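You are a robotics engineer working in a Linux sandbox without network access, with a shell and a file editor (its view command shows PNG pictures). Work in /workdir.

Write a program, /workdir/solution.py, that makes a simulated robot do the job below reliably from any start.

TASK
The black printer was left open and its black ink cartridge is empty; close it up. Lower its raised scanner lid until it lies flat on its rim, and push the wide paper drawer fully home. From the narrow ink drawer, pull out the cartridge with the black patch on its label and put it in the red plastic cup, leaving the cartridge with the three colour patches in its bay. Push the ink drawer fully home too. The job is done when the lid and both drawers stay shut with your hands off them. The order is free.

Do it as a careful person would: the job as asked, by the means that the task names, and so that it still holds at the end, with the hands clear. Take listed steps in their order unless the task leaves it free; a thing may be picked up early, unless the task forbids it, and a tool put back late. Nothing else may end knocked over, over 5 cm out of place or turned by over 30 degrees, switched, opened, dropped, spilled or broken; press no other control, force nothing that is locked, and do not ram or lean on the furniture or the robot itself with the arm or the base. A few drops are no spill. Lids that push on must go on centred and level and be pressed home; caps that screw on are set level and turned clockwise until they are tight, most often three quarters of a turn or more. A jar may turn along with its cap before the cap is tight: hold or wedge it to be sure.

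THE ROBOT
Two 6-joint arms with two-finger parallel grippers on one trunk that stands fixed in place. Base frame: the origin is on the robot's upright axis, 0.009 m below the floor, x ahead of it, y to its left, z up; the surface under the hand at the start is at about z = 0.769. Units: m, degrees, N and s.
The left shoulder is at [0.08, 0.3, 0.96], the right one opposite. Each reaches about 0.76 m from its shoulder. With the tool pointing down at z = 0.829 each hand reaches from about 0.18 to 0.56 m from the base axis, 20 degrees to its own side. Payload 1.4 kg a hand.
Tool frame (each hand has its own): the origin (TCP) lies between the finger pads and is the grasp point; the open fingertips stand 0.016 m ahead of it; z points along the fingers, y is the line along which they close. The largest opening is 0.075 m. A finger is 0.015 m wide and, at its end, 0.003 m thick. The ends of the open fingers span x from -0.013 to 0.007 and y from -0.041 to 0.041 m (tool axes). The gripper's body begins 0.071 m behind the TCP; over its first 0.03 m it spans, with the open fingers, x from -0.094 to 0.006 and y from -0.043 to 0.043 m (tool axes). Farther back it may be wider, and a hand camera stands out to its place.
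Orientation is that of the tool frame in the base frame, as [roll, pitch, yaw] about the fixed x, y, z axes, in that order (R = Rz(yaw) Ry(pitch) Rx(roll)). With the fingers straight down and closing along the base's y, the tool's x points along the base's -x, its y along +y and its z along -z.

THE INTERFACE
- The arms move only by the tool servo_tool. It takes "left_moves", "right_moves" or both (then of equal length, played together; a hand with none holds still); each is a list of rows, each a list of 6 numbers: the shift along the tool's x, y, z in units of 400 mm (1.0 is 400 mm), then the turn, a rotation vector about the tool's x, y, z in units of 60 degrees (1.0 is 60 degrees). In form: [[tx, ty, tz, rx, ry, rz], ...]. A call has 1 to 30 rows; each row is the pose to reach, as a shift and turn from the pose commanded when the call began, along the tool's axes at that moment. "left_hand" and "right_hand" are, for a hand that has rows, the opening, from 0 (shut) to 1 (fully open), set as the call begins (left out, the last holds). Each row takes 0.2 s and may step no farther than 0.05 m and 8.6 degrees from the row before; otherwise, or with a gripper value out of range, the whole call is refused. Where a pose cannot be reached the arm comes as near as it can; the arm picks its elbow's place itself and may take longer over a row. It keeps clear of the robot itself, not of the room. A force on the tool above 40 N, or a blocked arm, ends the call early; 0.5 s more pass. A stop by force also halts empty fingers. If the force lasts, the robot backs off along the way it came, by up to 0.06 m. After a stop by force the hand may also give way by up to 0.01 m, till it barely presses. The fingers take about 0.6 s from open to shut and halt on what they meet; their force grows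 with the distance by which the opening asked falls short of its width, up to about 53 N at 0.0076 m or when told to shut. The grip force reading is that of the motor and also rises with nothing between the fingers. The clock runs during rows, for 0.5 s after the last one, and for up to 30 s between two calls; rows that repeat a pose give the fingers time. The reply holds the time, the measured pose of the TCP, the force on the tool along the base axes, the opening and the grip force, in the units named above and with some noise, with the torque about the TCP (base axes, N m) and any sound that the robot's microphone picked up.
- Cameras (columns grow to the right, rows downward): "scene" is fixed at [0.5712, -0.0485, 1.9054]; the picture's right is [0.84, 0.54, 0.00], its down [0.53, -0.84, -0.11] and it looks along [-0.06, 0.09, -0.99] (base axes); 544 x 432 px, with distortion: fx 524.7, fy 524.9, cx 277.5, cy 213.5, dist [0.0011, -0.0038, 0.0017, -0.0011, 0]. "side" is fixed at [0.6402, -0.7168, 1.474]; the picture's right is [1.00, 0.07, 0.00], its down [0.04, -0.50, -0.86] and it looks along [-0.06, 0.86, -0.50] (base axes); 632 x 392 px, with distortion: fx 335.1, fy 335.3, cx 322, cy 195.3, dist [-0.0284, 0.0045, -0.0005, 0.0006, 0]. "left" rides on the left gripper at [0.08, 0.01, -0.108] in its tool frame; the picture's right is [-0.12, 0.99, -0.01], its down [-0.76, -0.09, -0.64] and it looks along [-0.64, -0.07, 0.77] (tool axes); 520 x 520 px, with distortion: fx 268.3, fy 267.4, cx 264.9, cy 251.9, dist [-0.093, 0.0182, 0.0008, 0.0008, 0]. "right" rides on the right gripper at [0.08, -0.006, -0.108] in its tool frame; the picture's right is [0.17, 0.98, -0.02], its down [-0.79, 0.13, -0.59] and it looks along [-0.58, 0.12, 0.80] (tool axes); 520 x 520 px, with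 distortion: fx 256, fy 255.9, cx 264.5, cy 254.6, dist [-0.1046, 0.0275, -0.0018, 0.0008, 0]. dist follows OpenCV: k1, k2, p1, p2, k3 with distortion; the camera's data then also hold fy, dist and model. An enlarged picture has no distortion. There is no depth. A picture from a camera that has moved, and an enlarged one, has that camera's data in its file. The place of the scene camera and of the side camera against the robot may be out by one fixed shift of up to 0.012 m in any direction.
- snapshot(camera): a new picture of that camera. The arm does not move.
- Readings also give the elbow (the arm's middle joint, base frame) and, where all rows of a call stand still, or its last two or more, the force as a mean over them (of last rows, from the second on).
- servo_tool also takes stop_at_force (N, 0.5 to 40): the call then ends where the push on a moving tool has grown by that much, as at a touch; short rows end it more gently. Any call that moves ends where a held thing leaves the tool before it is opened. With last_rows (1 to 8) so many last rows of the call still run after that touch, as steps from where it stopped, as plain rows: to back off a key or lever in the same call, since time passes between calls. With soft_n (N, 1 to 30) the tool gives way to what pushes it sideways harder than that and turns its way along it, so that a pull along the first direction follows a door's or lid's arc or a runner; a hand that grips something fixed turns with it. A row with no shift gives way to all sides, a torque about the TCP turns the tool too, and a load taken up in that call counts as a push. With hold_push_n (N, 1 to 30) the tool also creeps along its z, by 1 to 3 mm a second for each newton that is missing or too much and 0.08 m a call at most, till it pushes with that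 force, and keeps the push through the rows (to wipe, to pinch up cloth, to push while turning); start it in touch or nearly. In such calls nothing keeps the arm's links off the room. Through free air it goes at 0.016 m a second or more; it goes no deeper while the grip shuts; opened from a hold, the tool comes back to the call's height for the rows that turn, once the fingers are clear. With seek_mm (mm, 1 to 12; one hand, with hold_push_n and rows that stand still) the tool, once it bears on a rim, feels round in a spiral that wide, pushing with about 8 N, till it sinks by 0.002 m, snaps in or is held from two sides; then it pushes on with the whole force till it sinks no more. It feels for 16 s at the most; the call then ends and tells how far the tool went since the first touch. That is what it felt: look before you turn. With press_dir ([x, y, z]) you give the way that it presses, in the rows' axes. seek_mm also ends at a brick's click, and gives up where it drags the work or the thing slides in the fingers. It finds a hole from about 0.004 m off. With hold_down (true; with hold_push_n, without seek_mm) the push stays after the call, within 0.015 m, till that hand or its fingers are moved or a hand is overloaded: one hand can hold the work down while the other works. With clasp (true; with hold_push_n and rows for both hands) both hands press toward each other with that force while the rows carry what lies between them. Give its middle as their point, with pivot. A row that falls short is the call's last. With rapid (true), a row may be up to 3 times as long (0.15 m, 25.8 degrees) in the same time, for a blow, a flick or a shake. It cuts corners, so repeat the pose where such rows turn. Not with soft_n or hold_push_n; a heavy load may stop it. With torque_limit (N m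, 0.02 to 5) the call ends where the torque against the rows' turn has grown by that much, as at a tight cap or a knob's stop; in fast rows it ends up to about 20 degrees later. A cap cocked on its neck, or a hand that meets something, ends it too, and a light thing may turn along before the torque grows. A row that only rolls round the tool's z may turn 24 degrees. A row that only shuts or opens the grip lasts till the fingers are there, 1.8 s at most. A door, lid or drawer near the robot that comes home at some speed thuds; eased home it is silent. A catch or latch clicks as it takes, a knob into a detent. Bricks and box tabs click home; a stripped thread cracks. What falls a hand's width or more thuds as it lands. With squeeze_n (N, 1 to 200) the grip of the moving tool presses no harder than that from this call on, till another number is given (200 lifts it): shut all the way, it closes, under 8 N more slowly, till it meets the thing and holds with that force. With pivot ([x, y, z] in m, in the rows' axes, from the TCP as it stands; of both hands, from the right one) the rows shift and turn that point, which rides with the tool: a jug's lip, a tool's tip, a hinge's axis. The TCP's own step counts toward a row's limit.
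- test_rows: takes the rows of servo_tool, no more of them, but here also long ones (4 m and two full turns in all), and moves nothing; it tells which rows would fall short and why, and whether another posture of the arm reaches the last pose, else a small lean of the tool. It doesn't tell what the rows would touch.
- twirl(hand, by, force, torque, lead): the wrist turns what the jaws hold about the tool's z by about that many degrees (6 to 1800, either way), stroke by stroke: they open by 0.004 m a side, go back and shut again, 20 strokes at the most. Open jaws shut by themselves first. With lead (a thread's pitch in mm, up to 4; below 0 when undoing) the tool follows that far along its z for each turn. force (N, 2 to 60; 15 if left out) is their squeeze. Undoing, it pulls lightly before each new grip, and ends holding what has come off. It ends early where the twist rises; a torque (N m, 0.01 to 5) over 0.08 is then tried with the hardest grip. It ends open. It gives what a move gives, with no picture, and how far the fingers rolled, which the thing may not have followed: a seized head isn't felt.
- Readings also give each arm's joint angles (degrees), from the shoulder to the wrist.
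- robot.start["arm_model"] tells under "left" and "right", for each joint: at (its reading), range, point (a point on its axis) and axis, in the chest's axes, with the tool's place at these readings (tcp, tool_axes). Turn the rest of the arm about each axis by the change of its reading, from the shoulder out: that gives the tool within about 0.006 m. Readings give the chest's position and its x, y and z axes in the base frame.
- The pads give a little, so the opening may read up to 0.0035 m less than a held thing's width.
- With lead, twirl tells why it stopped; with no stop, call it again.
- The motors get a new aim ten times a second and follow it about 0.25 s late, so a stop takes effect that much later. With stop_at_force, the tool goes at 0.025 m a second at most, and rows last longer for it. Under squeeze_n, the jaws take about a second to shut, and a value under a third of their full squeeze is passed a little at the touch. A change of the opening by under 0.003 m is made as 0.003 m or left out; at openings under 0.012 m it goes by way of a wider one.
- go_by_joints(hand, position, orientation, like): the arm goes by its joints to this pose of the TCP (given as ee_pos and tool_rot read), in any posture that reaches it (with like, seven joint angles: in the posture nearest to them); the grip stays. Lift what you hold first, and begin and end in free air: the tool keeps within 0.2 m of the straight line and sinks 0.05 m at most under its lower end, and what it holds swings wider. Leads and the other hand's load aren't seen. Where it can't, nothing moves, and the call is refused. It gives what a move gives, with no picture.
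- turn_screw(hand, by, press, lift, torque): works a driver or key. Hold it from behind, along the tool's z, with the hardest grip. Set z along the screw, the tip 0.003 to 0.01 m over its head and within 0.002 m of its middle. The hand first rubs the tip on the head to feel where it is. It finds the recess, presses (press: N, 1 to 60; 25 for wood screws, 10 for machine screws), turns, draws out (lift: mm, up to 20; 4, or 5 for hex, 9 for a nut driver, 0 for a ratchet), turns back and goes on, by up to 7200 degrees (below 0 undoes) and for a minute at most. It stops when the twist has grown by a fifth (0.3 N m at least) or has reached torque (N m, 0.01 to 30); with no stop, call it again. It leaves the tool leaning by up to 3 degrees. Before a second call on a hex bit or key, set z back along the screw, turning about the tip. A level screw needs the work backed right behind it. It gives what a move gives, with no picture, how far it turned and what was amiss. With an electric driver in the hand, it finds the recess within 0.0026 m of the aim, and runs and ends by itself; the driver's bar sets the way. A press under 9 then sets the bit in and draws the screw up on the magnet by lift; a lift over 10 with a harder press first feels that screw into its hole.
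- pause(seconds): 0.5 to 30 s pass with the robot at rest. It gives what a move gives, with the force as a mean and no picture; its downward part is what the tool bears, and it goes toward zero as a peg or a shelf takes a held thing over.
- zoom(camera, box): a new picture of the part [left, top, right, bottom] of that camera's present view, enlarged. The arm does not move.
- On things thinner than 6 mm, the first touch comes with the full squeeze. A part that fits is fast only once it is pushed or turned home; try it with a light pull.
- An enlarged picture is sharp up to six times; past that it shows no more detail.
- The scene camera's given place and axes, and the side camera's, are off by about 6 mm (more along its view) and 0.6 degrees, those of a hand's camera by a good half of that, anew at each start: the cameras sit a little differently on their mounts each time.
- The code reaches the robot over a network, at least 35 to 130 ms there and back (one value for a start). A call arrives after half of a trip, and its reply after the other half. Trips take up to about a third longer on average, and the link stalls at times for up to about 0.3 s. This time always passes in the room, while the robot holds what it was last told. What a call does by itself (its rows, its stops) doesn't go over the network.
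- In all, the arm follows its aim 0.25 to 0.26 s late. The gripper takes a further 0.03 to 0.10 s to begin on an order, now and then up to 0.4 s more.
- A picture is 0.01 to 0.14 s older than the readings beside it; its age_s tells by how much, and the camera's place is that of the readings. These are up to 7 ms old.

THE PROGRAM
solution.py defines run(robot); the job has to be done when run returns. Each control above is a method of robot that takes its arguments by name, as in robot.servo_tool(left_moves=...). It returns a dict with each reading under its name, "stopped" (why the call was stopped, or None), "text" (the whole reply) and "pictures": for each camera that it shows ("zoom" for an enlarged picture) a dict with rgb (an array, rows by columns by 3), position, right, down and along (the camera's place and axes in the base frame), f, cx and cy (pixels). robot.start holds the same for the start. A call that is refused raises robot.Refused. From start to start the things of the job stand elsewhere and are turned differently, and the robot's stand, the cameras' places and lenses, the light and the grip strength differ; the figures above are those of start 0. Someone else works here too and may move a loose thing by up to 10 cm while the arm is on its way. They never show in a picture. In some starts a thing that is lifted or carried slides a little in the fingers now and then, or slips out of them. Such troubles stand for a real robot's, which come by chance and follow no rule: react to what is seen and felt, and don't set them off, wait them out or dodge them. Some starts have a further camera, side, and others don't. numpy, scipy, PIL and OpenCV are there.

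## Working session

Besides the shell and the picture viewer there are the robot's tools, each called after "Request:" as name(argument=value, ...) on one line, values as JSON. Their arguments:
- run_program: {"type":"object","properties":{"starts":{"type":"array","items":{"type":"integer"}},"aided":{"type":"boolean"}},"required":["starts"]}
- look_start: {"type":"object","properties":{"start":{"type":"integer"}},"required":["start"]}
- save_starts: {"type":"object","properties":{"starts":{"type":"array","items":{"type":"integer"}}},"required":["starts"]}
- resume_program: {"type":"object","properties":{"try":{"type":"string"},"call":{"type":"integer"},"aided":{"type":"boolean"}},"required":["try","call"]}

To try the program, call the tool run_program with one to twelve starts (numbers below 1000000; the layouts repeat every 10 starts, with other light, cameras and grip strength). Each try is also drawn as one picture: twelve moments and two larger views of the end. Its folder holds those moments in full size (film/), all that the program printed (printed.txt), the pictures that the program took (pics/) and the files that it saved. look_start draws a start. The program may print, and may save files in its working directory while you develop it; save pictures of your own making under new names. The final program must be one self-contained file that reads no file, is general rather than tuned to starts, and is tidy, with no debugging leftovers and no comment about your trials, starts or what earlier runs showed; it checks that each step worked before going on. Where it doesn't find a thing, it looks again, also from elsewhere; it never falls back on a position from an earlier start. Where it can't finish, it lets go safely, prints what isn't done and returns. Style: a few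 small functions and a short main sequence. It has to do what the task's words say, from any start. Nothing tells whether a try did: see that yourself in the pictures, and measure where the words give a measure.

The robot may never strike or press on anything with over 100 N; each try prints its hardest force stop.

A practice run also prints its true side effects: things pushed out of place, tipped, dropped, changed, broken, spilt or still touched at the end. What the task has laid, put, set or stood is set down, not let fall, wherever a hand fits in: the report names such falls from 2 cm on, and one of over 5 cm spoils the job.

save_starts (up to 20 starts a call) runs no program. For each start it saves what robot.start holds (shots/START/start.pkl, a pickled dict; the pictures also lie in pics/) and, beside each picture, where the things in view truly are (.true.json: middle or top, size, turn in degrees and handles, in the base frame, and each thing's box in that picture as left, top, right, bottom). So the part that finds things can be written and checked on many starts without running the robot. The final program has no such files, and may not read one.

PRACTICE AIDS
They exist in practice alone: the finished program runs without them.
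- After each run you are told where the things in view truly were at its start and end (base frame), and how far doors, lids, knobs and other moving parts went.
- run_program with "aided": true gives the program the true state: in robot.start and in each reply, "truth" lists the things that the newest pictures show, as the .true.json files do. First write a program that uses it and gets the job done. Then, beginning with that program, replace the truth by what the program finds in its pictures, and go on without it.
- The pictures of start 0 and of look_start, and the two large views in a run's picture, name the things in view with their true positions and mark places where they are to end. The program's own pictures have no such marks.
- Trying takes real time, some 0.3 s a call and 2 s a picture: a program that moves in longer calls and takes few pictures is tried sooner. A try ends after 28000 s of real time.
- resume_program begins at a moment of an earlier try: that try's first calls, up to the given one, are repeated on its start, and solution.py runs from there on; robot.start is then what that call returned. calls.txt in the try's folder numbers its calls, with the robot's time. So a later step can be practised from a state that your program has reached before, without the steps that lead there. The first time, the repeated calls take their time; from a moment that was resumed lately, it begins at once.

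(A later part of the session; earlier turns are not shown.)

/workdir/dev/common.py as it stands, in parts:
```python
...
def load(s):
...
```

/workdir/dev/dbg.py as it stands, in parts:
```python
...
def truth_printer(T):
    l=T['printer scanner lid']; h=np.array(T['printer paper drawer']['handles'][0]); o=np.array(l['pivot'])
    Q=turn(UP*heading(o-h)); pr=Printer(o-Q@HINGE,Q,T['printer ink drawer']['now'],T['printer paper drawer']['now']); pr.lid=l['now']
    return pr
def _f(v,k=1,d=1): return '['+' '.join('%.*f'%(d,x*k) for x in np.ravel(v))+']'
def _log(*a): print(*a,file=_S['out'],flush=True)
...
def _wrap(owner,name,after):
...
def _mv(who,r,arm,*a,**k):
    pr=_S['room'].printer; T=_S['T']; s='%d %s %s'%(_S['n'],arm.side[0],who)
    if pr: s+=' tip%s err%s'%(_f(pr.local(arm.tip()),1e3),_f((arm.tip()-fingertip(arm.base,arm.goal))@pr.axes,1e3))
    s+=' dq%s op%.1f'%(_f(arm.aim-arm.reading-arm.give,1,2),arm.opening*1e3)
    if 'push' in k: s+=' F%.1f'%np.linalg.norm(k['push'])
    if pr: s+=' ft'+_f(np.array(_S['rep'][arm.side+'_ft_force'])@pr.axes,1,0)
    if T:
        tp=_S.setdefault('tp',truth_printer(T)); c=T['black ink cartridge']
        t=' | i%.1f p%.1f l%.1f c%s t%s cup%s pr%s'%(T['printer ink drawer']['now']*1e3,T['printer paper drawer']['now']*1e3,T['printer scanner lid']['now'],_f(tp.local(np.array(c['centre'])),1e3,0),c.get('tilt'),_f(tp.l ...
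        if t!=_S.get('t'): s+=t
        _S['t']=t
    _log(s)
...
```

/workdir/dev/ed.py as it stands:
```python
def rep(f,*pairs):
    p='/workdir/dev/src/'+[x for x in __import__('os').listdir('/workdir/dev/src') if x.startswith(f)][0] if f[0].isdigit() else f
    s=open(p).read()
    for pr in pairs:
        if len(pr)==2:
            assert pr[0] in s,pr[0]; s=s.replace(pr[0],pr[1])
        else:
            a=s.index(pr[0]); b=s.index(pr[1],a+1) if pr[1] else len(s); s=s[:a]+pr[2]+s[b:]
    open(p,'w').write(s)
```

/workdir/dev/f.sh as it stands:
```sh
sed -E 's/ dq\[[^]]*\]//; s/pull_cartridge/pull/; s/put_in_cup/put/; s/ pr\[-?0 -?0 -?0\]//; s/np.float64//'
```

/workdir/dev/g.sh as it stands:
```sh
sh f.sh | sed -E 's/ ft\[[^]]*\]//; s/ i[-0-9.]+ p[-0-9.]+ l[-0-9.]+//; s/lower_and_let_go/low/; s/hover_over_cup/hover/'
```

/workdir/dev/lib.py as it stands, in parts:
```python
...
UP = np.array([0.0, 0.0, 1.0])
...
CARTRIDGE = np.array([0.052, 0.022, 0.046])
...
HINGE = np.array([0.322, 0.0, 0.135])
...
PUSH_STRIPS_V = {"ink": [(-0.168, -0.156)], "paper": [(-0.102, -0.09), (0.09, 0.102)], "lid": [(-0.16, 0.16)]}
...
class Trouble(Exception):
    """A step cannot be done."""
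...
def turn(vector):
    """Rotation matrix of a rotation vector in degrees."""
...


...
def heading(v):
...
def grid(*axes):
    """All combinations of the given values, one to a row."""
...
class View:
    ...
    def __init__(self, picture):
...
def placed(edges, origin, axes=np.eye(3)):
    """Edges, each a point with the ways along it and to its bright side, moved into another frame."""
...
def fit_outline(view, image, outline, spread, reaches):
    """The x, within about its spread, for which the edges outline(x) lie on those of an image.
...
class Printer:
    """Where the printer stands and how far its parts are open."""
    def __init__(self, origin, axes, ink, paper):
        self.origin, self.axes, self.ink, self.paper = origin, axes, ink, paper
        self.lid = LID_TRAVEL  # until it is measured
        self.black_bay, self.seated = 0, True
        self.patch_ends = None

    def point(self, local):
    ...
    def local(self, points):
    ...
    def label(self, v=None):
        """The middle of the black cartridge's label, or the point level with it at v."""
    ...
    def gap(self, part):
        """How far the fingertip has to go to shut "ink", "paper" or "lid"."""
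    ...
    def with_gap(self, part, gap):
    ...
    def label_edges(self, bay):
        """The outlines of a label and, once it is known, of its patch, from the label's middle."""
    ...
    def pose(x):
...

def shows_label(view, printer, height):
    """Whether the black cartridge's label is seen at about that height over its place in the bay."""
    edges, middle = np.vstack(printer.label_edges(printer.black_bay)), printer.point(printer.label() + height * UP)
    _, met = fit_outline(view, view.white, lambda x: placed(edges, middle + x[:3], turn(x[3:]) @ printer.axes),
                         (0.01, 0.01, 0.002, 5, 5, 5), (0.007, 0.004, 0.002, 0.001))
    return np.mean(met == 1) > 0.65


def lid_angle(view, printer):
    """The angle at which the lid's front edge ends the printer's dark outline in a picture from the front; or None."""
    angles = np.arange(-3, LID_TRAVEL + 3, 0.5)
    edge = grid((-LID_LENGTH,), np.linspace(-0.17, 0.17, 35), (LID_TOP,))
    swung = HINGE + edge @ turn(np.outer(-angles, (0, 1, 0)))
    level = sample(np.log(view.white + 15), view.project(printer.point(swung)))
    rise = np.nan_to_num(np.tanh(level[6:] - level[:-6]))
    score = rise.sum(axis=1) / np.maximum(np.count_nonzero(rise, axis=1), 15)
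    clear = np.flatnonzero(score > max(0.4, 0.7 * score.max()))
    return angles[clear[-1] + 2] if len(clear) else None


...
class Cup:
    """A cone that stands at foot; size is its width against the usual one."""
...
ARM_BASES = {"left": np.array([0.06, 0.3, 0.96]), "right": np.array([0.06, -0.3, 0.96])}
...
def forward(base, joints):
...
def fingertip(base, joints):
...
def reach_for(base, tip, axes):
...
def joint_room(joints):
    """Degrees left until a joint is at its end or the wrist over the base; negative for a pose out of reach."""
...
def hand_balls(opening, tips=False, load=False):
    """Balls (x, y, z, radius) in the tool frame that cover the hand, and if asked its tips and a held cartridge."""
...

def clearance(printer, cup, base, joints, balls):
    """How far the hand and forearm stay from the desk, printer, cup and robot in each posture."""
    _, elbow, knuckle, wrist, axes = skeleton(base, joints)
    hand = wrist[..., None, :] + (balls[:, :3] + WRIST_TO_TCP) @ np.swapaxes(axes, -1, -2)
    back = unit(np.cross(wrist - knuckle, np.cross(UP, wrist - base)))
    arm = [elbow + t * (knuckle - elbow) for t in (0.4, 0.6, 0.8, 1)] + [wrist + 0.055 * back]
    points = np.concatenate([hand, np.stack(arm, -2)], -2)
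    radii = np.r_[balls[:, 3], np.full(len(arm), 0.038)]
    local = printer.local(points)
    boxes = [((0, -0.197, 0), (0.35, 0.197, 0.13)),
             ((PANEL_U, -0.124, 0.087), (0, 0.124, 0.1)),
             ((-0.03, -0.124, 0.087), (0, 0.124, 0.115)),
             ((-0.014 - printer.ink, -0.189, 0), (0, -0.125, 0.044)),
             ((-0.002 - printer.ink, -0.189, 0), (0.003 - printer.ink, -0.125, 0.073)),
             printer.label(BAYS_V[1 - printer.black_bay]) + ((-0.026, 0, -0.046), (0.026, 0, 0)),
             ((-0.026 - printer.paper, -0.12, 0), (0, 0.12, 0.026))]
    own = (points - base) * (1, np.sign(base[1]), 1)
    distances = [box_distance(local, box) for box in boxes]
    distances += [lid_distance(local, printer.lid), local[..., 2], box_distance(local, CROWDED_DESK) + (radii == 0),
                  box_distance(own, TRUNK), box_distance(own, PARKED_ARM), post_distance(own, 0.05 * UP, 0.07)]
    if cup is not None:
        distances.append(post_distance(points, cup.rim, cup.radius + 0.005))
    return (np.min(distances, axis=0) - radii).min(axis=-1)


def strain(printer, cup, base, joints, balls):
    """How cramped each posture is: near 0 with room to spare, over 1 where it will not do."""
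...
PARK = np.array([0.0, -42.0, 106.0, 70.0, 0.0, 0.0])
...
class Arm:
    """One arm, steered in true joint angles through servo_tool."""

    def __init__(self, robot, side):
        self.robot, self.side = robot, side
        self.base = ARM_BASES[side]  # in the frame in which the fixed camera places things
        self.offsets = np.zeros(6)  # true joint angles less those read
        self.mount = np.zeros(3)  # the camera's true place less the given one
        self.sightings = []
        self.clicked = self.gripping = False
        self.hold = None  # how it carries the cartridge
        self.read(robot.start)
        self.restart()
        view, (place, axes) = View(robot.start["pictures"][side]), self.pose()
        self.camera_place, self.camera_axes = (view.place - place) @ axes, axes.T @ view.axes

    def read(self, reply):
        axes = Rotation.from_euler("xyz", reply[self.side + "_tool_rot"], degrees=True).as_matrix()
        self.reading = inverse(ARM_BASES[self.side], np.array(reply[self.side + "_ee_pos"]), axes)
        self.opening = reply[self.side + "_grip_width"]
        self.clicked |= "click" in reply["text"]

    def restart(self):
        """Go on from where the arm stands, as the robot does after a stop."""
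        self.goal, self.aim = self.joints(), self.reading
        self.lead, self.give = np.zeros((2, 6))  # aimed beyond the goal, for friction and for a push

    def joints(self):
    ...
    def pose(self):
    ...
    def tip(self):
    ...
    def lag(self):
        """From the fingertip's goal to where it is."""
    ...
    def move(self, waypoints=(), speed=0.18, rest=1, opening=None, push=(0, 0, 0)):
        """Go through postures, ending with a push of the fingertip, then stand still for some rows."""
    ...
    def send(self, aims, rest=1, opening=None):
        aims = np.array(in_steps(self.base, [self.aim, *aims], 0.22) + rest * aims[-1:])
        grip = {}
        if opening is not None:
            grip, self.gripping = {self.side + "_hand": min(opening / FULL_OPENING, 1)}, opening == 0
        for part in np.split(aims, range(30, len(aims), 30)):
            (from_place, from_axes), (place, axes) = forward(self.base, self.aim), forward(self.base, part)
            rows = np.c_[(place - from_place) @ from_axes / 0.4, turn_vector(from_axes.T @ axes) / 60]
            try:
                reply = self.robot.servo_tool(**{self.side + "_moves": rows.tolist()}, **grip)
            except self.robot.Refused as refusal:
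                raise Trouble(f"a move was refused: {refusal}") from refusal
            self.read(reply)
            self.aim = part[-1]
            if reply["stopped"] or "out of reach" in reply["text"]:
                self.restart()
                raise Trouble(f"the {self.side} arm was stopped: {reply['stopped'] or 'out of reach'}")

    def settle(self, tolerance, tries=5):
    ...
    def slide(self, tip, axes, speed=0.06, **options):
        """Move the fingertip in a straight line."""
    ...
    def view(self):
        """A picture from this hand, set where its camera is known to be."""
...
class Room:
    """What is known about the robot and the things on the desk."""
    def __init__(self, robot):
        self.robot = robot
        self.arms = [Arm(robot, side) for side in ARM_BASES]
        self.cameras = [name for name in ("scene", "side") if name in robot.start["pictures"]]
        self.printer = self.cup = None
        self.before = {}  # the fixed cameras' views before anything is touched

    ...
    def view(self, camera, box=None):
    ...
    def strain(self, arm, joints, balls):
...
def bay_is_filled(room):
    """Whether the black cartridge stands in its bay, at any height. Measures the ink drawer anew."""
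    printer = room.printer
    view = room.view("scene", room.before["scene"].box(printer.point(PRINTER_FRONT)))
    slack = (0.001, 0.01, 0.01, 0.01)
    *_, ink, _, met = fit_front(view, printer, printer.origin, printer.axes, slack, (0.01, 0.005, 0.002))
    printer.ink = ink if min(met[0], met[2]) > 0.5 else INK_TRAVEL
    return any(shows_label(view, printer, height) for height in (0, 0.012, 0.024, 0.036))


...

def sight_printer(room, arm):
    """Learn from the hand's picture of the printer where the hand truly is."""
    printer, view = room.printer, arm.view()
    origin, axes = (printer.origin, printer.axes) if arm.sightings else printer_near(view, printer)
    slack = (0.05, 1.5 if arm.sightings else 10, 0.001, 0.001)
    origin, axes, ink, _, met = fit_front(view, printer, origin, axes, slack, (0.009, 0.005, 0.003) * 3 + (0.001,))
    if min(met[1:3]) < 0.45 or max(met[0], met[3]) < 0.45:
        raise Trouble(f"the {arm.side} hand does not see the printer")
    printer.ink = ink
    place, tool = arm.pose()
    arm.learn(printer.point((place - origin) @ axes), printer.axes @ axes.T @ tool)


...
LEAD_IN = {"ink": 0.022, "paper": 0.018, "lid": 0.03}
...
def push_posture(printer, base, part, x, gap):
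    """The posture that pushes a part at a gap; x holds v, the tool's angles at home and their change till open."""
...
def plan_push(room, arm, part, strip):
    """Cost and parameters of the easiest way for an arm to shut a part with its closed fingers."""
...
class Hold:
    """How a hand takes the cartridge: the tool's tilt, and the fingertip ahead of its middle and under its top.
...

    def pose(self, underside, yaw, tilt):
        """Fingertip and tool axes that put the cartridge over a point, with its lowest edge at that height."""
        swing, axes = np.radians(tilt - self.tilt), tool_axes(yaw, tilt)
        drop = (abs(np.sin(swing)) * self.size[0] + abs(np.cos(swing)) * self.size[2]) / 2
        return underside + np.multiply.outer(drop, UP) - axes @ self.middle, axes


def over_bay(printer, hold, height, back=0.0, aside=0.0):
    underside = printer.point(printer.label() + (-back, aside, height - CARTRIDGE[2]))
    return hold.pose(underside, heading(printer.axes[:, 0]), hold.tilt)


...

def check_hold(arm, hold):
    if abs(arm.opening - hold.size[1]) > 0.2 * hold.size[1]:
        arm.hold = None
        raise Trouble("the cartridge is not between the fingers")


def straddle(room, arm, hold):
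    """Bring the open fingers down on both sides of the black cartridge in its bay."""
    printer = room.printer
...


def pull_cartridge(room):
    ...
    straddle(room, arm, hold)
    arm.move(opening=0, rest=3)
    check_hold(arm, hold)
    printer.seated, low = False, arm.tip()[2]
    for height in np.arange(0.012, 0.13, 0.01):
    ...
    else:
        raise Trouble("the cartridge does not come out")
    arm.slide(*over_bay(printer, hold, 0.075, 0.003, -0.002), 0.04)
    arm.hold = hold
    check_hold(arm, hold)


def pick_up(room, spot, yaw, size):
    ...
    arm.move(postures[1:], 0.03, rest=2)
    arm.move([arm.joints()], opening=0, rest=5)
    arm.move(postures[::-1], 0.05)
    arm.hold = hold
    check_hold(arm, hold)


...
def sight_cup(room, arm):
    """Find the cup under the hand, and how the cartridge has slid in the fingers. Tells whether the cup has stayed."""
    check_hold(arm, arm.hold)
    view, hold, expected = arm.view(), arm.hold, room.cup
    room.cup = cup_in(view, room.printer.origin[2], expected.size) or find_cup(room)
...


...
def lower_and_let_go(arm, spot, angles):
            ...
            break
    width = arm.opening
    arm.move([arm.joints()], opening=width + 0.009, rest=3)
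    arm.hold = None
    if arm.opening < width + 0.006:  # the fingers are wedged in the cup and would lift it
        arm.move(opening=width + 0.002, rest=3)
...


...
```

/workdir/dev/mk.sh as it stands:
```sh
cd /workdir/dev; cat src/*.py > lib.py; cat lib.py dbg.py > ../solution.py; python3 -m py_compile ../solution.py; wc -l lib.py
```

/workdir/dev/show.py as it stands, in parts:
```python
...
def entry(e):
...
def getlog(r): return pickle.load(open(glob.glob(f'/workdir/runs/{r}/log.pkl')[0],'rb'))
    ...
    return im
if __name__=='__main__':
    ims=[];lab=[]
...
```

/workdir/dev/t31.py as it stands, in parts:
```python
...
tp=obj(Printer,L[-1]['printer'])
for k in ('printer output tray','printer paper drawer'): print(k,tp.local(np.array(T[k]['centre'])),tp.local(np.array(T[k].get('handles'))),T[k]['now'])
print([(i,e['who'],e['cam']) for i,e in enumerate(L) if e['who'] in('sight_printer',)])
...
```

View /workdir/tmp/a.png

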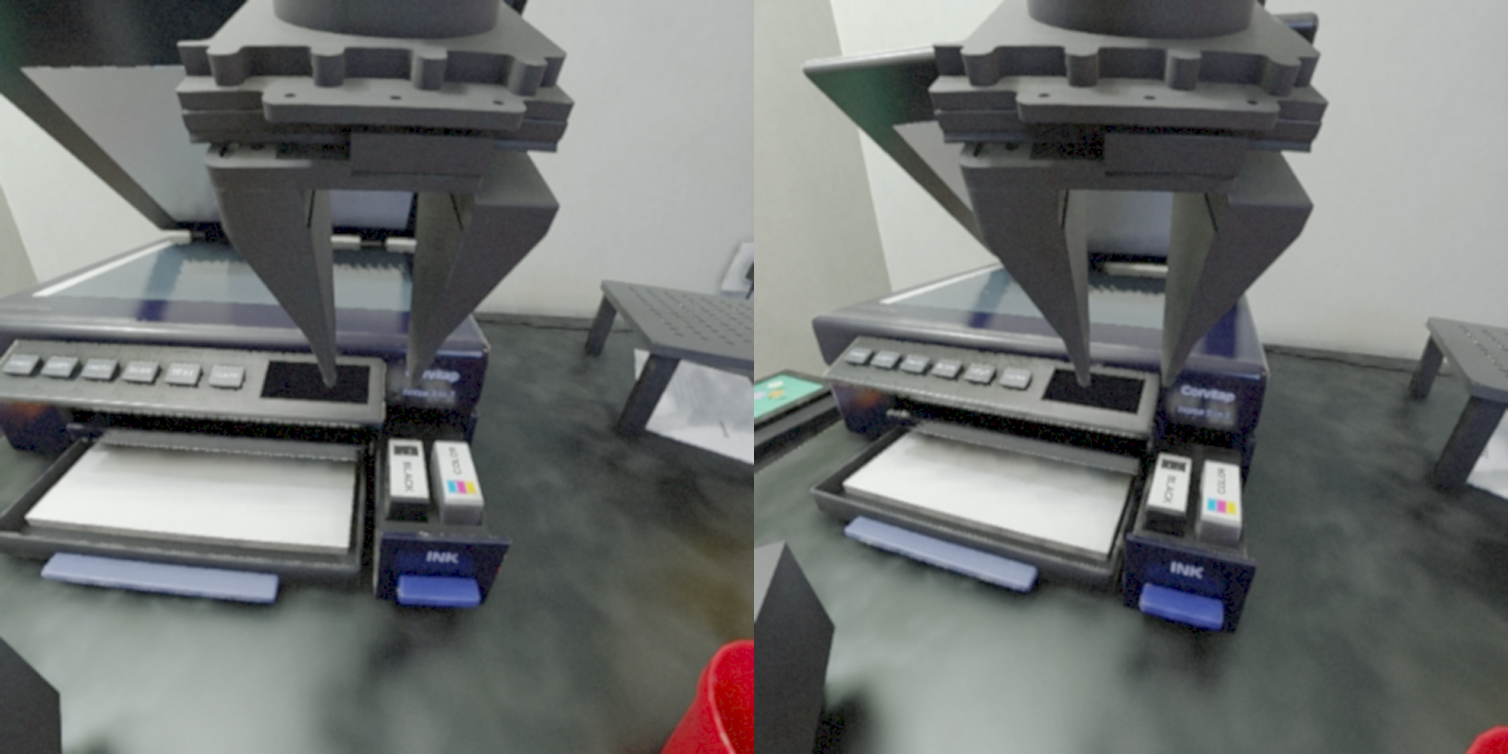

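```bash
cd /workdir/dev && cat > t32.py <<'EOF'
from show import *
import lib, inspect, types
src=inspect.getsource(lib.clearance).replace("def clearance","def parts").replace("return (np.min(distances, axis=0) - radii).min(axis=-1)","return np.array(distances)-radii, local")
exec(src,lib.__dict__)
def truth_printer(T):
    l=T['printer scanner lid']; h=np.array(T['printer paper drawer']['handles'][0]); o=np.array(l['pivot'])
    Q=turn(UP*heading(o-h)); pr=Printer(o-Q@HINGE,Q,T['printer ink drawer']['now'],T['printer paper drawer']['now']); pr.lid=l['now']
    return pr
def mkroom(s):
    st,T=load(s); room=Room.__new__(Room); room.printer=truth_printer(T); room.printer.seated=False
    room.cup=Cup(np.array(T['plastic cup']['centre'])-0.0345*UP)
    room.arms=[types.SimpleNamespace(base=b,side=k,sightings=[1],opening=0) for k,b in ARM_BASES.items()]
    return room
if __name__=='__main__':
  for s in range(10):
    room=mkroom(s)
    for part in sys.argv[1:]:
        if part=='paper': room.printer.ink=0
        if part=='lid': room.printer.ink=room.printer.paper=0
        cost,x,arm=min([(*plan_push(room,a,part,st),a) for a in room.arms for st in PUSH_STRIPS_V[part]],key=lambda o:o[0])
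        q=push_posture(room.printer,arm.base,part,x,0)
        D,_=lib.parts(room.printer.with_gap(part,0),room.cup,arm.base,q,hand_balls(0))
        qs=np.array([push_posture(room.printer,arm.base,part,x,g) for g in np.linspace(0,room.printer.gap(part)+LEAD_IN[part],5)])
        print(s,part[:3],arm.side[0],'%.2f'%cost,(x[:4]*(1e3,1,1,1)).round().astype(int),'jr%d'%joint_room(qs).min(),*np.minimum(D.min(1)*1e3,99).round().astype(int))
EOF
echo "body pan1 pan2 inkbox inkfront col paper lid desk crowd trunk other post cup"; python3 t32.py ink paper | sort -k2,2 -s
python3 - <<'EOF'
import sys; sys.path.insert(0,'/workdir/dev')
from t32 import *
L=getlog('024_start12'); e=[e for e in L if e['who']=='find_fallen'][0]; v,pr,cup=entry(e)
size=np.array([0.052,0.046,0.022]); spot=pr.point((-0.2051,-0.1593,0)); base=ARM_BASES['left']
for q in range(4):
  for tilt in range(-36,46,9):
    h=Hold(tilt,np.sign(10-tilt)*0.012,0.015,size[[1,0,2]] if q%2 else size); op=min(h.size[1]+0.024,0.075)
    P=np.array([reach_for(base,*h.pose(spot+z*UP,174+90*q,tilt)) for z in (0.09,0.04,0.02,0)]); B=hand_balls(op,tips=True)
    c=strain(pr,cup,base,P,B).max()
    if c<1.5:
        D,loc=lib.parts(pr,cup,base,P[-1],B); print(q,tilt,'%.2f'%c,(pr.local(fingertip(base,P[-1]))*1e3).round(),'cam',(loc[0]*1e3).round(),*np.minimum(D.min(1)*1e3,99).round().astype(int)[:9])
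EOF
```

```text
body pan1 pan2 inkbox inkfront col paper lid desk crowd trunk other post cup
0 ink l 0.21 [-166   -5   69   79] jr51 20 28 30 18 18 48 37 25 52 67 99 99 99 70
1 ink l 0.20 [-166   -1   70   87] jr28 20 34 35 18 18 48 46 26 49 67 99 99 99 99
2 ink l 0.20 [-163    0   70   89] jr39 20 31 33 18 18 48 48 26 49 67 99 99 99 99
3 ink l 0.22 [-160   -5   70   66] jr42 19 19 22 17 18 48 26 23 42 68 99 99 99 37
4 ink l 0.21 [-160   -3   70   62] jr45 18 20 24 17 17 47 26 22 37 67 99 99 99 23
5 ink l 0.35 [-165    9   71   49] jr24 14 33 36 17 14 46 32 18 19 54 61 99 89 42
6 ink l 0.21 [-165   -3   69   82] jr47 20 30 31 18 18 48 43 25 52 66 99 99 99 66
7 ink l 0.21 [-157   -4   70   83] jr42 20 21 23 18 18 48 42 26 51 68 99 99 99 55
8 ink l 0.34 [-163   20   60  135] jr23 15 40 41 14 14 44 59 20 26 46 95 99 99 39
9 ink l 0.22 [-163   -6   69   66] jr35 19 20 24 18 18 48 26 23 44 67 99 99 99 99
0 pap l 0.55 [-101    0   59   90] jr44 26 22 30 12 24 72 7 41 21 61 99 99 99 99
1 pap l 0.54 [-101    1   58   90] jr44 26 22 30 12 24 71 7 40 22 60 99 99 99 99
2 pap l 0.55 [-95  -1  58  89] jr41 26 22 29 14 25 76 7 41 22 64 99 99 99 99
3 pap l 0.56 [-90  -1  58  90] jr48 26 21 29 18 27 79 7 40 22 65 99 99 99 40
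4 pap l 0.55 [-102   -1   58   89] jr47 26 22 30 12 24 72 7 40 22 61 99 99 99 46
5 pap l 0.72 [-101   16   48  115] jr23 22 6 17 9 21 63 6 35 19 42 33 99 90 49
6 pap l 0.55 [-101    0   58   89] jr43 26 22 30 12 24 72 7 41 22 62 99 99 99 99
7 pap l 0.54 [-102   -1   58   88] jr50 26 21 29 12 24 72 7 40 22 61 99 99 99 99
8 pap l 0.64 [ 102   -8   53 -103] jr26 24 13 23 99 99 99 7 38 20 99 69 99 98 99
9 pap l 0.55 [-91   1  58 -89] jr47 26 21 29 29 36 91 7 41 22 90 99 99 99 99
1 -18 0.62 [-205. -171.    7.] cam [-215. -128.  160.] 99 99 99 44 48 79 73 99 6
1 -9 0.54 [-205. -171.    7.] cam [-215. -105.  151.] 99 99 99 44 48 78 72 99 7
1 0 0.50 [-205. -171.    7.] cam [-215.  -83.  139.] 99 99 99 44 48 78 69 99 7
1 9 0.56 [-205. -171.    7.] cam [-214.  -64.  124.] 99 99 99 43 47 79 64 99 6
1 18 0.62 [-205. -147.    7.] cam [-214.  -23.  105.] 99 99 99 42 47 80 51 99 5
1 27 0.68 [-205. -147.    7.] cam [-214.   -9.   85.] 99 99 99 41 50 82 49 99 4
1 36 0.75 [-205. -147.    7.] cam [-214.    2.   62.] 99 99 99 42 50 83 46 99 3
1 45 0.82 [-205. -147.    7.] cam [-214.    8.   38.] 99 99 99 45 49 86 43 99 2
2 -9 0.56 [-193. -159.    7.] cam [-259. -169.  151.] 47 41 53 30 12 31 35 37 7
2 0 0.51 [-193. -159.    7.] cam [-281. -169.  139.] 80 55 67 40 28 51 48 67 7
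2 9 0.56 [-193. -159.    7.] cam [-301. -169.  124.] 99 69 81 52 41 71 60 99 6
2 18 0.62 [-217. -159.    7.] cam [-342. -168.  105.] 99 99 99 82 73 99 91 99 5
2 27 1.05 [-217. -159.    7.] cam [-355. -168.   85.] 99 99 99 95 91 99 99 99 4
3 -36 0.80 [-205. -147.    7.] cam [-195. -141.  166.] 99 77 84 41 49 95 36 99 5
3 -27 0.86 [-205. -147.    7.] cam [-195. -166.  165.] 99 85 90 42 47 91 37 99 6
3 -18 0.97 [-205. -147.    7.] cam [-195. -190.  160.] 99 94 97 44 47 87 43 99 6
3 -9 1.19 [-205. -147.    7.] cam [-195. -214.  151.] 99 99 99 44 48 82 49 99 7
```

```bash
cd /workdir/dev && cp -r src src_v24 && grep -E "^[0-9]+ r (.*park|straddle/travel)" ../runs/024_start27/out.txt | head -6 | cut -c1-140; grep -m1 STOP ../runs/024_start27/out.txt | cut -c1-600; python3 - <<'EOF'
from t32 import *
import re
O=open('/workdir/runs/024_start27/out.txt').read().split('\n'); k=[i for i,l in enumerate(O) if 'STOP' in l][0]
l=[l for l in O[:k] if re.match(r'\d+ r ',l)][-1]; dq=np.array(re.search(r'dq\[([^]]*)\]',l)[1].split(),float)
b=ARM_BASES['right']; (pa,Ra),(pm,Rm)=forward(b,PARK+dq),forward(b,PARK)
pr=obj(Printer,getlog('024_start27')[-1]['printer']); t=pr.point((-0.05,-0.142,0.09))
print('predicted offset',((pm+Rm@Ra.T@(t-pa)-t)@pr.axes*1e3).round(1))
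EOF
```

```text
5 r park_and_calibrate dq[0.07 -0.61 -0.55 0.41 -0.38 0.07] op75.1
6 r park_and_calibrate dq[-0.24 -0.50 0.66 -0.62 0.17 -0.03] op75.1
8 r park_and_calibrate dq[0.14 -0.30 -0.13 0.07 0.01 0.08] op28.9
28 r park/travel tip[-362.5 -475.1 333.7] err[-1.4 -0.6 0.4] dq[0.25 -0.03 0.15 0.63 0.04 -0.20] op28.9 ft[1 3 3]
50 r straddle/travel tip[-69.0 -142.2 151.8] err[7.0 -0.6 6.3] dq[0.62 0.15 1.34 -0.91 -0.04 0.53] op28.9 ft[-3 -4 -0]
67 r park/travel tip[-353.7 -477.1 332.2] err[0.5 -1.1 2.5] dq[0.06 0.06 0.19 1.21 0.42 -0.53] op28.9 ft[1 0 2]
   STOP stopped in row 3 (left hand): the held thing left the tool; the commanded pose is now the measured one ["left joints allow a turn about the tool's z of: [150.0, -90.0]", 'stopped in row 3 (left hand): the held thing left the tool; the commanded pose is now the measured one']
predicted offset [ 8.2 -2.9  7.1]
```

```bash
cd /workdir/dev && cat > e.py <<'EOF'
from ed import rep
rep('40',
("grid((back, back / 2, 0.007), (-outside, outside))]","grid((back, back / 2, 0.007), (-outside, 0, outside))]"),
("""             ((-0.026 - printer.paper, -0.12, 0), (0, 0.12, 0.026))]""",
"""             ((-0.011 - printer.paper, -0.12, 0), (0, 0.12, 0.026)),
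             ((-0.026 - printer.paper, -0.072, 0), (0, 0.072, 0.026))]"""))
rep('70',("state = printer.with_gap(part, np.clip(gap - ahead, 0, full))","state = printer.with_gap(part, np.clip(gap - ahead, -0.005, full))"))
EOF
python3 e.py; sh mk.sh; echo "body pan1 pan2 inkbox inkfront col paper handle lid desk crowd trunk other post cup"; python3 t32.py paper lid| sort -k2,2 -s
```

```text
1302 lib.py
body pan1 pan2 inkbox inkfront col paper handle lid desk crowd trunk other post cup
0 lid l 0.31 [121  -4  38  77] jr18 22 52 37 99 99 99 99 99 12 99 99 99 99 99 99
1 lid l 0.19 [130  12  25 -65] jr23 26 56 41 99 99 99 99 99 16 99 99 99 99 99 99
2 lid l 0.25 [  5 -19  33  71] jr20 24 54 39 99 99 99 99 99 14 99 99 99 99 99 99
3 lid l 0.16 [160 -10  23   3] jr24 28 66 54 99 99 99 99 99 18 99 99 99 99 99 99
4 lid l 0.34 [131   6  40  82] jr18 22 53 38 99 99 99 99 99 12 99 99 99 99 99 99
5 lid l 0.18 [-160  -31   23   63] jr22 27 62 49 99 84 95 99 99 17 99 99 99 99 99 99
6 lid l 0.55 [113  -1  42  59] jr15 20 50 35 99 99 99 99 99 10 99 99 99 99 99 99
7 lid l 0.27 [158  -2  26 -90] jr19 27 64 51 99 99 99 99 99 17 99 99 99 99 99 99
8 lid l 0.17 [87 38 29 13] jr24 25 56 42 99 99 99 99 99 15 99 99 99 99 99 99
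9 lid r 0.26 [-159   54   32   65] jr37 24 71 59 99 81 90 99 99 14 99 81 99 99 99 99
0 pap l 0.21 [-102  -16   64   86] jr38 25 26 34 20 31 80 15 18 40 19 93 99 99 99 99
1 pap r 0.21 [-98  19  65 -80] jr50 25 27 34 18 27 80 15 15 40 18 67 95 99 99 99
2 pap r 0.21 [-98  18  65 -77] jr46 25 27 35 18 27 80 15 14 41 18 71 99 99 99 99
3 pap r 0.25 [102  17  61 -80] jr28 25 23 31 99 99 99 15 18 40 20 99 66 67 99 99
4 pap l 0.21 [-101  -15   64   85] jr39 25 26 34 19 31 80 15 18 41 19 90 99 99 99 68
5 pap l 0.44 [ 100  -19   56 -109] jr21 21 15 24 99 99 99 12 28 37 14 99 33 99 93 99
6 pap l 0.21 [ 99   2  59 -83] jr33 26 21 28 99 99 99 17 20 40 21 99 99 99 99 99
7 pap r 0.22 [-98  18  65 -79] jr50 25 28 35 18 27 80 15 15 41 18 70 99 99 99 64
8 pap l 0.35 [102 -12  56 -97] jr27 22 19 27 99 99 99 14 27 37 20 99 63 99 99 99
9 pap l 0.22 [-97  18  65 -78] jr38 25 27 35 18 27 81 15 14 41 18 70 99 99 99 99
```

```bash
cd /workdir/dev && cat > e.py <<'EOF'
from ed import rep
rep('20',
("""        self.black_bay, self.seated = 0, True
""","""        self.black_bay, self.seated = 0, True
        self.lift = np.zeros(3)  # of the black cartridge, where it has slipped back into its bay
"""),
("def shows_label(","def lid_angle(",'''def lift_in_bay(view, printer):
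    """How far the black cartridge's label is seen from its seated place, or None where it is not over its bay."""
    edges = np.vstack(printer.label_edges(printer.black_bay))

    def fit(height):
        def outline(x):
            return placed(edges, printer.point(printer.label() + height * UP + x[:3]), printer.axes @ turn(x[3:]))

        x, met = fit_outline(view, view.white, outline, (0.002, 0.004, 0.003, 4, 4, 4), (0.007, 0.004, 0.002, 0.001))
        return np.mean(met == 1) - 10 * np.linalg.norm(x[:3]), height * UP + x[:3]

    score, lift = max(map(fit, np.arange(0, 0.037, 0.006)), key=lambda result: result[0])
    return lift if score > 0.55 else None


'''))
rep('50',
("""    def __init__(self, robot, side):
        self.robot, self.side = robot, side
""","""    def __init__(self, robot, side, pair):
        self.robot, self.side, self.pair = robot, side, pair
"""),
("        self.read(robot.start)\n        self.restart()\n","        self.restart(robot.start)\n"),
("""    def restart(self):
        \"\"\"Go on from where the arm stands, as the robot does after a stop.\"\"\"
""","""    def restart(self, reply):
        \"\"\"Go on from where the arm stands, as the robot does with both arms after a stop.\"\"\"
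        self.read(reply)
"""),
("""        self.clicked |= "click" in reply["text"]
""","""        self.clicked |= "click" in reply["text"]
"""),
("""            if reply["stopped"] or "out of reach" in reply["text"]:
                self.restart()
                raise Trouble(f"the {self.side} arm was stopped: {reply['stopped'] or 'out of reach'}")
""","""            stopped = reply["stopped"] or "out of reach" in reply["text"]
            for arm in self.pair if stopped else ():
                arm.restart(reply)
            if self.hold and not self.hold.fits(self.opening):
                self.hold = None
                raise Trouble("the cartridge has slipped out of the fingers")
            if stopped:
                raise Trouble(reply["stopped"] or "a pose is out of reach")
"""),
("""        self.arms = [Arm(robot, side) for side in ARM_BASES]
""","""        self.arms = []
        self.arms += [Arm(robot, side, self.arms) for side in ARM_BASES]
"""))
rep('60',("    return any(shows_label(view, printer, height) for height in (0, 0.012, 0.024, 0.036))\n","    return lift_in_bay(view, printer) is not None\n"))
rep('80',
("    def pose(self, underside","""    def fits(self, opening):
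        return abs(opening + 0.001 - self.size[1]) < 0.003

    def pose(self, underside"""),
("printer.label() + (-back, aside, height - CARTRIDGE[2]))","printer.label() + printer.lift + (-back, aside, height - CARTRIDGE[2]))"),
("def check_hold(","def straddle(",'''def grip(arm, hold):
    arm.move(opening=0, rest=4)
    if not hold.fits(arm.opening):
        raise Trouble("the cartridge is not between the fingers")


'''),
("""    sight_printer(room, arm)
    arm.slide(*over_bay(printer, hold, 0.035""","""    sight_printer(room, arm)
    if not printer.seated:
        lift = lift_in_bay(arm.view(), printer)
        if lift is None:
            raise Trouble("the hand does not see the cartridge")
        printer.lift = lift
    arm.slide(*over_bay(printer, hold, 0.035"""),
("""    arm.move(opening=0, rest=3)
    check_hold(arm, hold)
""","    grip(arm, hold)\n"),
("""    arm.slide(*over_bay(printer, hold, 0.075, 0.003, -0.002), 0.04)
    arm.hold = hold
    check_hold(arm, hold)
""","""    arm.hold = hold
    arm.slide(*over_bay(printer, hold, 0.075, 0.003, -0.002), 0.04)
"""),
("""    arm.move([arm.joints()], opening=0, rest=5)
    arm.move(postures[::-1], 0.05)
    arm.hold = hold
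    check_hold(arm, hold)
""","""    arm.move([arm.joints()])
    grip(arm, hold)
    arm.move(postures[::-1], 0.05)
    if np.linalg.norm(arm.lag()) > 0.025:
        raise Trouble("the cartridge does not come up")
    arm.hold = hold
"""),
("    check_hold(arm, arm.hold)\n    view, hold","    view, hold"),
("""    width = arm.opening
    arm.move([arm.joints()], opening=width + 0.009, rest=3)
    arm.hold = None
""","""    arm.hold, width = None, arm.opening
    arm.move([arm.joints()], opening=width + 0.009, rest=3)
"""))
open('dbg.py','a').write("_wrap(None,'lift_in_bay',lambda w,r,*a:_log('  lift',w,r is not None and _f(r,1e3)))\n")
EOF
python3 e.py; sh mk.sh; grep -n check_hold lib.py; grep -h "op2[0-9]\.[0-9]\|op1[0-9]\.[0-9]\|op4[0-9]\.[0-9]" ../runs/0[12]*/out.txt | grep -E "pull_cart|put_in|hover|pick_up" | grep -oE "op[0-9.]+" | sort | uniq -c | tr '\n' ' '; cat > t33.py <<'EOF'
from show import *
for r in sys.argv[1:]:
  for d in sorted(glob.glob(f'/workdir/runs/{r}')):
    o=[]
    for e in getlog(d.split('/')[-1]):
        if 'bay_is_filled' in e['who'] or (e['who']=='sight_printer' and not e['printer']['seated']):
            v,pr,cup=entry(e); l=lift_in_bay(v,pr); o.append(e['cam'][0]+str(None if l is None else (l*1e3).round()))
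    print(d[-11:],*o)
EOF
python3 t33.py '024*' '021*'
```

```text
1322 lib.py
      3 op20.8      16 op21.0     128 op21.1      68 op21.2      91 op21.3       8 op21.4      43 op21.5       2 op28.6       2 op29.0       2 op29.1       6 op29.2      26 op29.3      13 op29.4      14 op29.5       1 op29.6       5 op45.2       2 op45.4 024_start12 sNone sNone sNone
024_start27 s[-3. -1. -2.] r[-1. -0. 10.] r[-1. -3. 12.] s[-1. -2. 17.] r[-1. -2. 14.] r[-1. -6. 13.] s[-1. -2. 17.] r[-1. -2. 14.] r[-1. -5. 13.] s[-1. -2. 17.] r[-1. -1. 14.] r[-1. -6. 13.]
024_start35 sNone sNone
021_start22 sNone
021_start23 sNone
021_start26 sNone
021_start27 sNone
021_start28 sNone
021_start29 sNone
021_start30 sNone
021_start31 sNone
021_start35 sNone
```

```bash
cd /workdir/dev && cat > e.py <<'EOF'
from ed import rep
rep('80',
("""    sight_printer(room, arm)
    if not printer.seated:
        lift = lift_in_bay(arm.view(), printer)
        if lift is None:
            raise Trouble("the hand does not see the cartridge")
        printer.lift = lift
""","    sight_cartridge(room, arm)\n"),
("""    sight_printer(room, arm)
    # The inner""","""    sight_cartridge(room, arm)
    # The inner"""),
("def straddle(",'''def sight_cartridge(room, arm):
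    sight_printer(room, arm)
    if not room.printer.seated:
        lift = lift_in_bay(arm.view(), room.printer)
        if lift is None:
            raise Trouble("the hand does not see the cartridge")
        room.printer.lift = lift


def straddle('''))
EOF
python3 e.py; cat > slips.py <<'EOF'

_sl=Arm.slide; _H=[0.066,0.082,0.096]
def _slide(arm,*a,**k):
    _sl(arm,*a,**k)
    if _sys._getframe(1).f_code.co_name=='pull_cartridge' and _H and _S['room'].printer.local(arm.tip())[2]>_H[0]:
        _H.pop(0); arm.hold=None; arm.move(opening=0.027,rest=3); arm.gripping=False
        raise Trouble('staged slip')
Arm.slide=_slide
EOF
sh mk.sh; cat slips.py >> ../solution.py; grep -c sight_cartridge lib.py
```

```text
1326 lib.py
3
```

Request:
run_program(starts=[27], aided=true)

```text
start 27: the program ran to its end; ended at 253 s after 164 calls; force stops 0; side effects: none; picture: runs/025_start27/film.png
truly, at the start (base frame, m): printer scanner lid middle [0.766, 0.2, 0.99], turned to 32.3 degrees (shut 0.0, open 70.0); printer paper drawer middle [0.641, 0.194, 0.777], slid to 0.08 (shut 0.0, open 0.29); black ink cartridge middle [0.549, 0.047, 0.81], turned -87.0 degrees; plastic cup middle [0.51, -0.16, 0.801], turned 95.0 degrees; printer ink drawer middle [0.554, 0.032, 0.799], slid to 0.0925 (shut 0.0, open 0.1); printer power key middle [0.554, 0.301, 0.874], slid to -0.0 (shut 0.0, open 0.003); printer copy key middle [0.555, 0.273, 0.874], slid to -0.0 (shut 0.0, open 0.003); printer photo key middle [0.557, 0.245, 0.874], slid to -0.0 (shut 0.0, open 0.003); printer scan key middle [0.558, 0.218, 0.874], slid to -0.0 (shut 0.0, open 0.003); printer test page key middle [0.559, 0.19, 0.874], slid to -0.0 (shut 0.0, open 0.003);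 printer head clean key middle [0.561, 0.162, 0.874], slid to -0.0 (shut 0.0, open 0.003); power adapter middle [0.336, 0.444, 0.687], turned -176.0 degrees; stack of copy paper middle [0.649, 0.194, 0.781], turned -87.0 degrees; black tape roll middle [0.468, 0.524, 0.69], turned -176.0 degrees; colour ink cartridge middle [0.55, 0.017, 0.81], turned -87.0 degrees; printer output tray middle [0.704, 0.197, 0.802], slid to 0.0 (shut 0.0, open 0.15)
truly, at the end (base frame, m): printer scanner lid middle [0.74, 0.199, 0.903], turned to -0.0 degrees (shut 0.0, open 70.0); printer paper drawer middle [0.721, 0.198, 0.777], slid to 0.0 (shut 0.0, open 0.29); black ink cartridge middle [0.539, 0.04, 0.837], turned -92.0 degrees; plastic cup middle [0.51, -0.16, 0.801], turned 95.0 degrees; printer ink drawer middle [0.546, 0.032, 0.799], slid to 0.1 (shut 0.0, open 0.1); printer power key middle [0.554, 0.301, 0.874], slid to -0.0 (shut 0.0, open 0.003); printer copy key middle [0.555, 0.274, 0.874], slid to -0.0 (shut 0.0, open 0.003); printer photo key middle [0.557, 0.246, 0.874], slid to -0.0 (shut 0.0, open 0.003); printer scan key middle [0.558, 0.218, 0.874], slid to -0.0 (shut 0.0, open 0.003); printer test page key middle [0.559, 0.19, 0.874], slid to -0.0 (shut 0.0, open 0.003); printer head clean key middle [0.561, 0.162, 0.874], slid to -0.0 (shut 0.0, open 0.003)
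truly, parts that move: printer scanner lid turns from 0 (shut) to 70 (open) degrees: 32.3 at the start, -0 to 32.3 on the way, -0 at the end; printer paper drawer slides from 0 (shut) to 290 (open) mm: 80 at the start, -0 to 80 on the way, 0 at the end; printer ink drawer slides from 0 (shut) to 100 (open) mm: 92.5 at the start, 92.5 to 100 on the way, 100 at the end; printer power key slides from 0 (shut) to 3 (open) mm: -0 at the start, -0 to -0 on the way, -0 at the end; printer copy key slides from 0 (shut) to 3 (open) mm: -0 at the start, -0 to -0 on the way, -0 at the end; printer photo key slides from 0 (shut) to 3 (open) mm: -0 at the start, -0 to -0 on the way, -0 at the end; printer scan key slides from 0 (shut) to 3 (open) mm: -0 at the start, -0 to -0 on the way, -0 at the end; printer test page key slides from 0 (shut) to 3 (open) mm: -0 at the start, -0 to -0 on the way, -0 at the end
move cartridge - staged slip
move cartridge - stopped in row 3 (right hand): the held thing left the tool; the commanded pose is now the measured one
move cartridge - staged slip
move cartridge - no hand gets at the fallen cartridge
move cartridge - the cartridge is not between the fingers
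Not done: black cartridge in the cup, ink drawer shut
```

```bash
cd /workdir/dev && cat > sl.sh <<'EOF'
for r in "$@"; do echo == $r; grep -E "lift|STOP|fallen|grip|_slide tip|heard|Error" ../runs/$r/out.txt | sh g.sh | cut -c1-120; done
EOF
sh sl.sh 025_start27
```

```text
== 025_start27
40 l grip tip[-41.9 -141.2 56.7] err[0.7 -2.4 1.2] op21.3 | c[-39 -141 43] t2 cup[-89 -347 34]
44 l _slide tip[-48.0 -142.1 76.4] err[-5.4 -0.5 -11.1] op27.3
  lift bay_is_filled [-0.3 0.7 11.9]
  lift sight_cartridge [-1.3 -0.9 12.2]
  lift sight_cartridge [-1.5 -0.4 12.1]
60 r grip tip[-46.7 -140.1 67.2] err[0.3 -0.9 -0.4] op21.3 | c[-47 -141 53] t3 cup[-89 -347 34]
   STOP stopped in row 3 (right hand): the held thing left the tool; the commanded pose is now the measured one ["right 
  lift bay_is_filled [-0.3 -1.0 18.0]
  lift sight_cartridge [-1.2 -2.4 18.3]
  lift sight_cartridge [-1.4 -1.9 18.2]
79 r grip tip[-45.1 -141.1 74.2] err[0.0 -0.4 0.5] op21.3 | c[-47 -142 60] t2 cup[-89 -347 34]
83 r _slide tip[-47.1 -144.1 101.6] err[-2.1 -0.7 -4.1] op27.3 | c[-50 -149 70] t39 cup[-89 -347 34]
  lift bay_is_filled False
  view 29 find_fallen scene
  lift bay_is_filled False
  view 33 find_fallen scene
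98 r grip tip[-122.4 -143.6 25.8] err[-5.6 4.7 -5.0] op0.0 | c[-50 -149 70] t40 cup[-89 -347 34]
    heard: click
    heard: click
```

```bash
cd /workdir/dev && awk '/^60 r grip/{f=1} f{print; n++} n==6{exit}' ../runs/025_start27/out.txt | sh f.sh | sed -E 's/ p[-0-9.]+ l[-0-9.]+//; s/ cup\[[^]]*\]//' | cut -c1-130; python3 - <<'EOF'
import glob,re
for d in sorted(glob.glob('/workdir/runs/02[0-5]_*')):
    o=[];c=None;on=False
    for l in open(d+'/out.txt'):
        m=re.search(r' c\[([^]]*)\] t(\d+)',l)
        if m: c=[int(x) for x in m[1].split()]; t=m[2]
        if re.search(r'(pull_cartridge|grip) tip',l) and not o: on=True
        if on:
            if 'STOP' in l: o.append('SLIP'); break
            m=re.search(r'tip\[([^]]*)\] err\[([^]]*)\].*ft\[([^]]*)\]',l)
            if m:
                o.append('%d/%d/%.0f/%s'%(c[2]-43,round(float(m[1].split()[2]))-c[2],float(m[2].split()[2]),m[3].split()[2]))
                if c[2]>72 or len(o)>8: break
    print(d[-11:],*o)
EOF
grep -E "^4[1-5] " ../runs/024_start27/calls.txt | cut -c1-200; ls ../runs/024_start27
```

```text
60 r grip tip[-46.7 -140.1 67.2] err[0.3 -0.9 -0.4] op21.3 ft[-5 -4 -0] | i100.0 c[-47 -141 53] t3
61 r _slide/slide tip[-46.5 -141.0 69.7] err[0.6 1.0 -9.9] op21.3 ft[4 4 -7] | i100.0 c[-47 -142 54] t3
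62 r _slide/slide tip[-47.1 -141.2 71.4] err[-0.1 0.8 -18.2] op21.3 ft[2 1 -6] | i100.0 c[-48 -142 55] t4
   STOP stopped in row 3 (right hand): the held thing left the tool; the commanded pose is now the measured one ["right joints all
64 r back_off tip[-46.8 -140.3 96.7] err[-0.1 0.4 -0.3] op8.1 ft[1 1 0] | i100.0 c[-48 -142 60] t2
65 r _slide/slide tip[-93.2 -141.3 132.2] err[-0.6 -0.5 -3.3] op8.1 ft[4 4 0]
020_start24 0/14/2/1 1/16/-8/-3 3/16/-15/-5 12/16/-16/-5 20/17/-18/-6 40/16/-9/-4
021_start22 0/14/1/1 1/14/-10/-6 5/15/-15/-7 14/14/-16/-7 23/15/-17/-6 49/14/-1/-2
021_start23 0/13/1/2 3/14/-7/-3 10/15/-10/-4 20/15/-10/-5 35/14/-5/-3
021_start26 0/14/2/1 1/14/-9/-4 3/16/-16/-5 9/16/-20/-6 20/15/-19/-6 32/15/-17/-4
021_start27 0/13/0/1 0/14/-10/-5 1/15/-18/-7 10/15/-20/-6 20/15/-20/-5 46/14/-4/-2
021_start28 1/12/0/2 11/12/-1/-5 20/13/-1/-4 32/13/1/-3
021_start29 0/13/1/2 1/14/-9/-6 8/15/-12/-6 17/15/-13/-8 37/14/-4/-3
021_start30 1/13/2/2 1/15/-9/-3 1/16/-18/-5 5/16/-24/-7 13/16/-26/-6 22/16/-26/-7 53/15/-6/-2
021_start31 0/14/2/2 1/14/-9/-5 7/15/-13/-6 16/15/-14/-6 27/15/-13/-5 48/15/-2/-2
021_start35 0/12/-0/2 9/13/-2/-5 18/13/-4/-5 29/13/-2/-5 41/14/0/-2
022_start11 1/12/1/1 3/14/-7/-5 11/15/-9/-4 21/14/-9/-5 35/14/-6/-3
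023_start24 0/14/1/1 0/16/-9/-5 3/16/-16/-6 10/17/-18/-5 22/16/-16/-5 42/15/-7/-3
023_start26 1/12/1/1 1/14/-10/-2 2/15/-18/-6 8/15/-21/-6 18/15/-22/-7 37/14/-13/-3
023_start28 1/12/0/3 11/12/-1/-4 22/12/-0/-5 33/12/1/-3
024_start12 0/13/1/2 4/14/-7/-4 13/14/-8/-4 22/14/-9/-4 37/14/-4/-3
024_start27 0/13/1/3 0/15/-9/-5 2/15/-17/-7 10/15/-19/-7 SLIP
024_start35 0/13/0/2 10/13/-1/-5 18/13/-3/-5 31/13/-1/-3
025_start27 0/14/1/1 0/16/-9/-6 2/15/-17/-5 10/16/-19/-5 10/23/-11/-4 10/21/-3/1 10/57/-2/-1 10/284/1/3 10/93/1/-0
41 64.7 s servo_tool
42 66.1 s servo_tool
43 67.3 s servo_tool
44 68.4 s servo_tool
45 69.5 s servo_tool
calls.txt
film
film.png
log.pkl
out.txt
pics
printed.txt
solution.py
```

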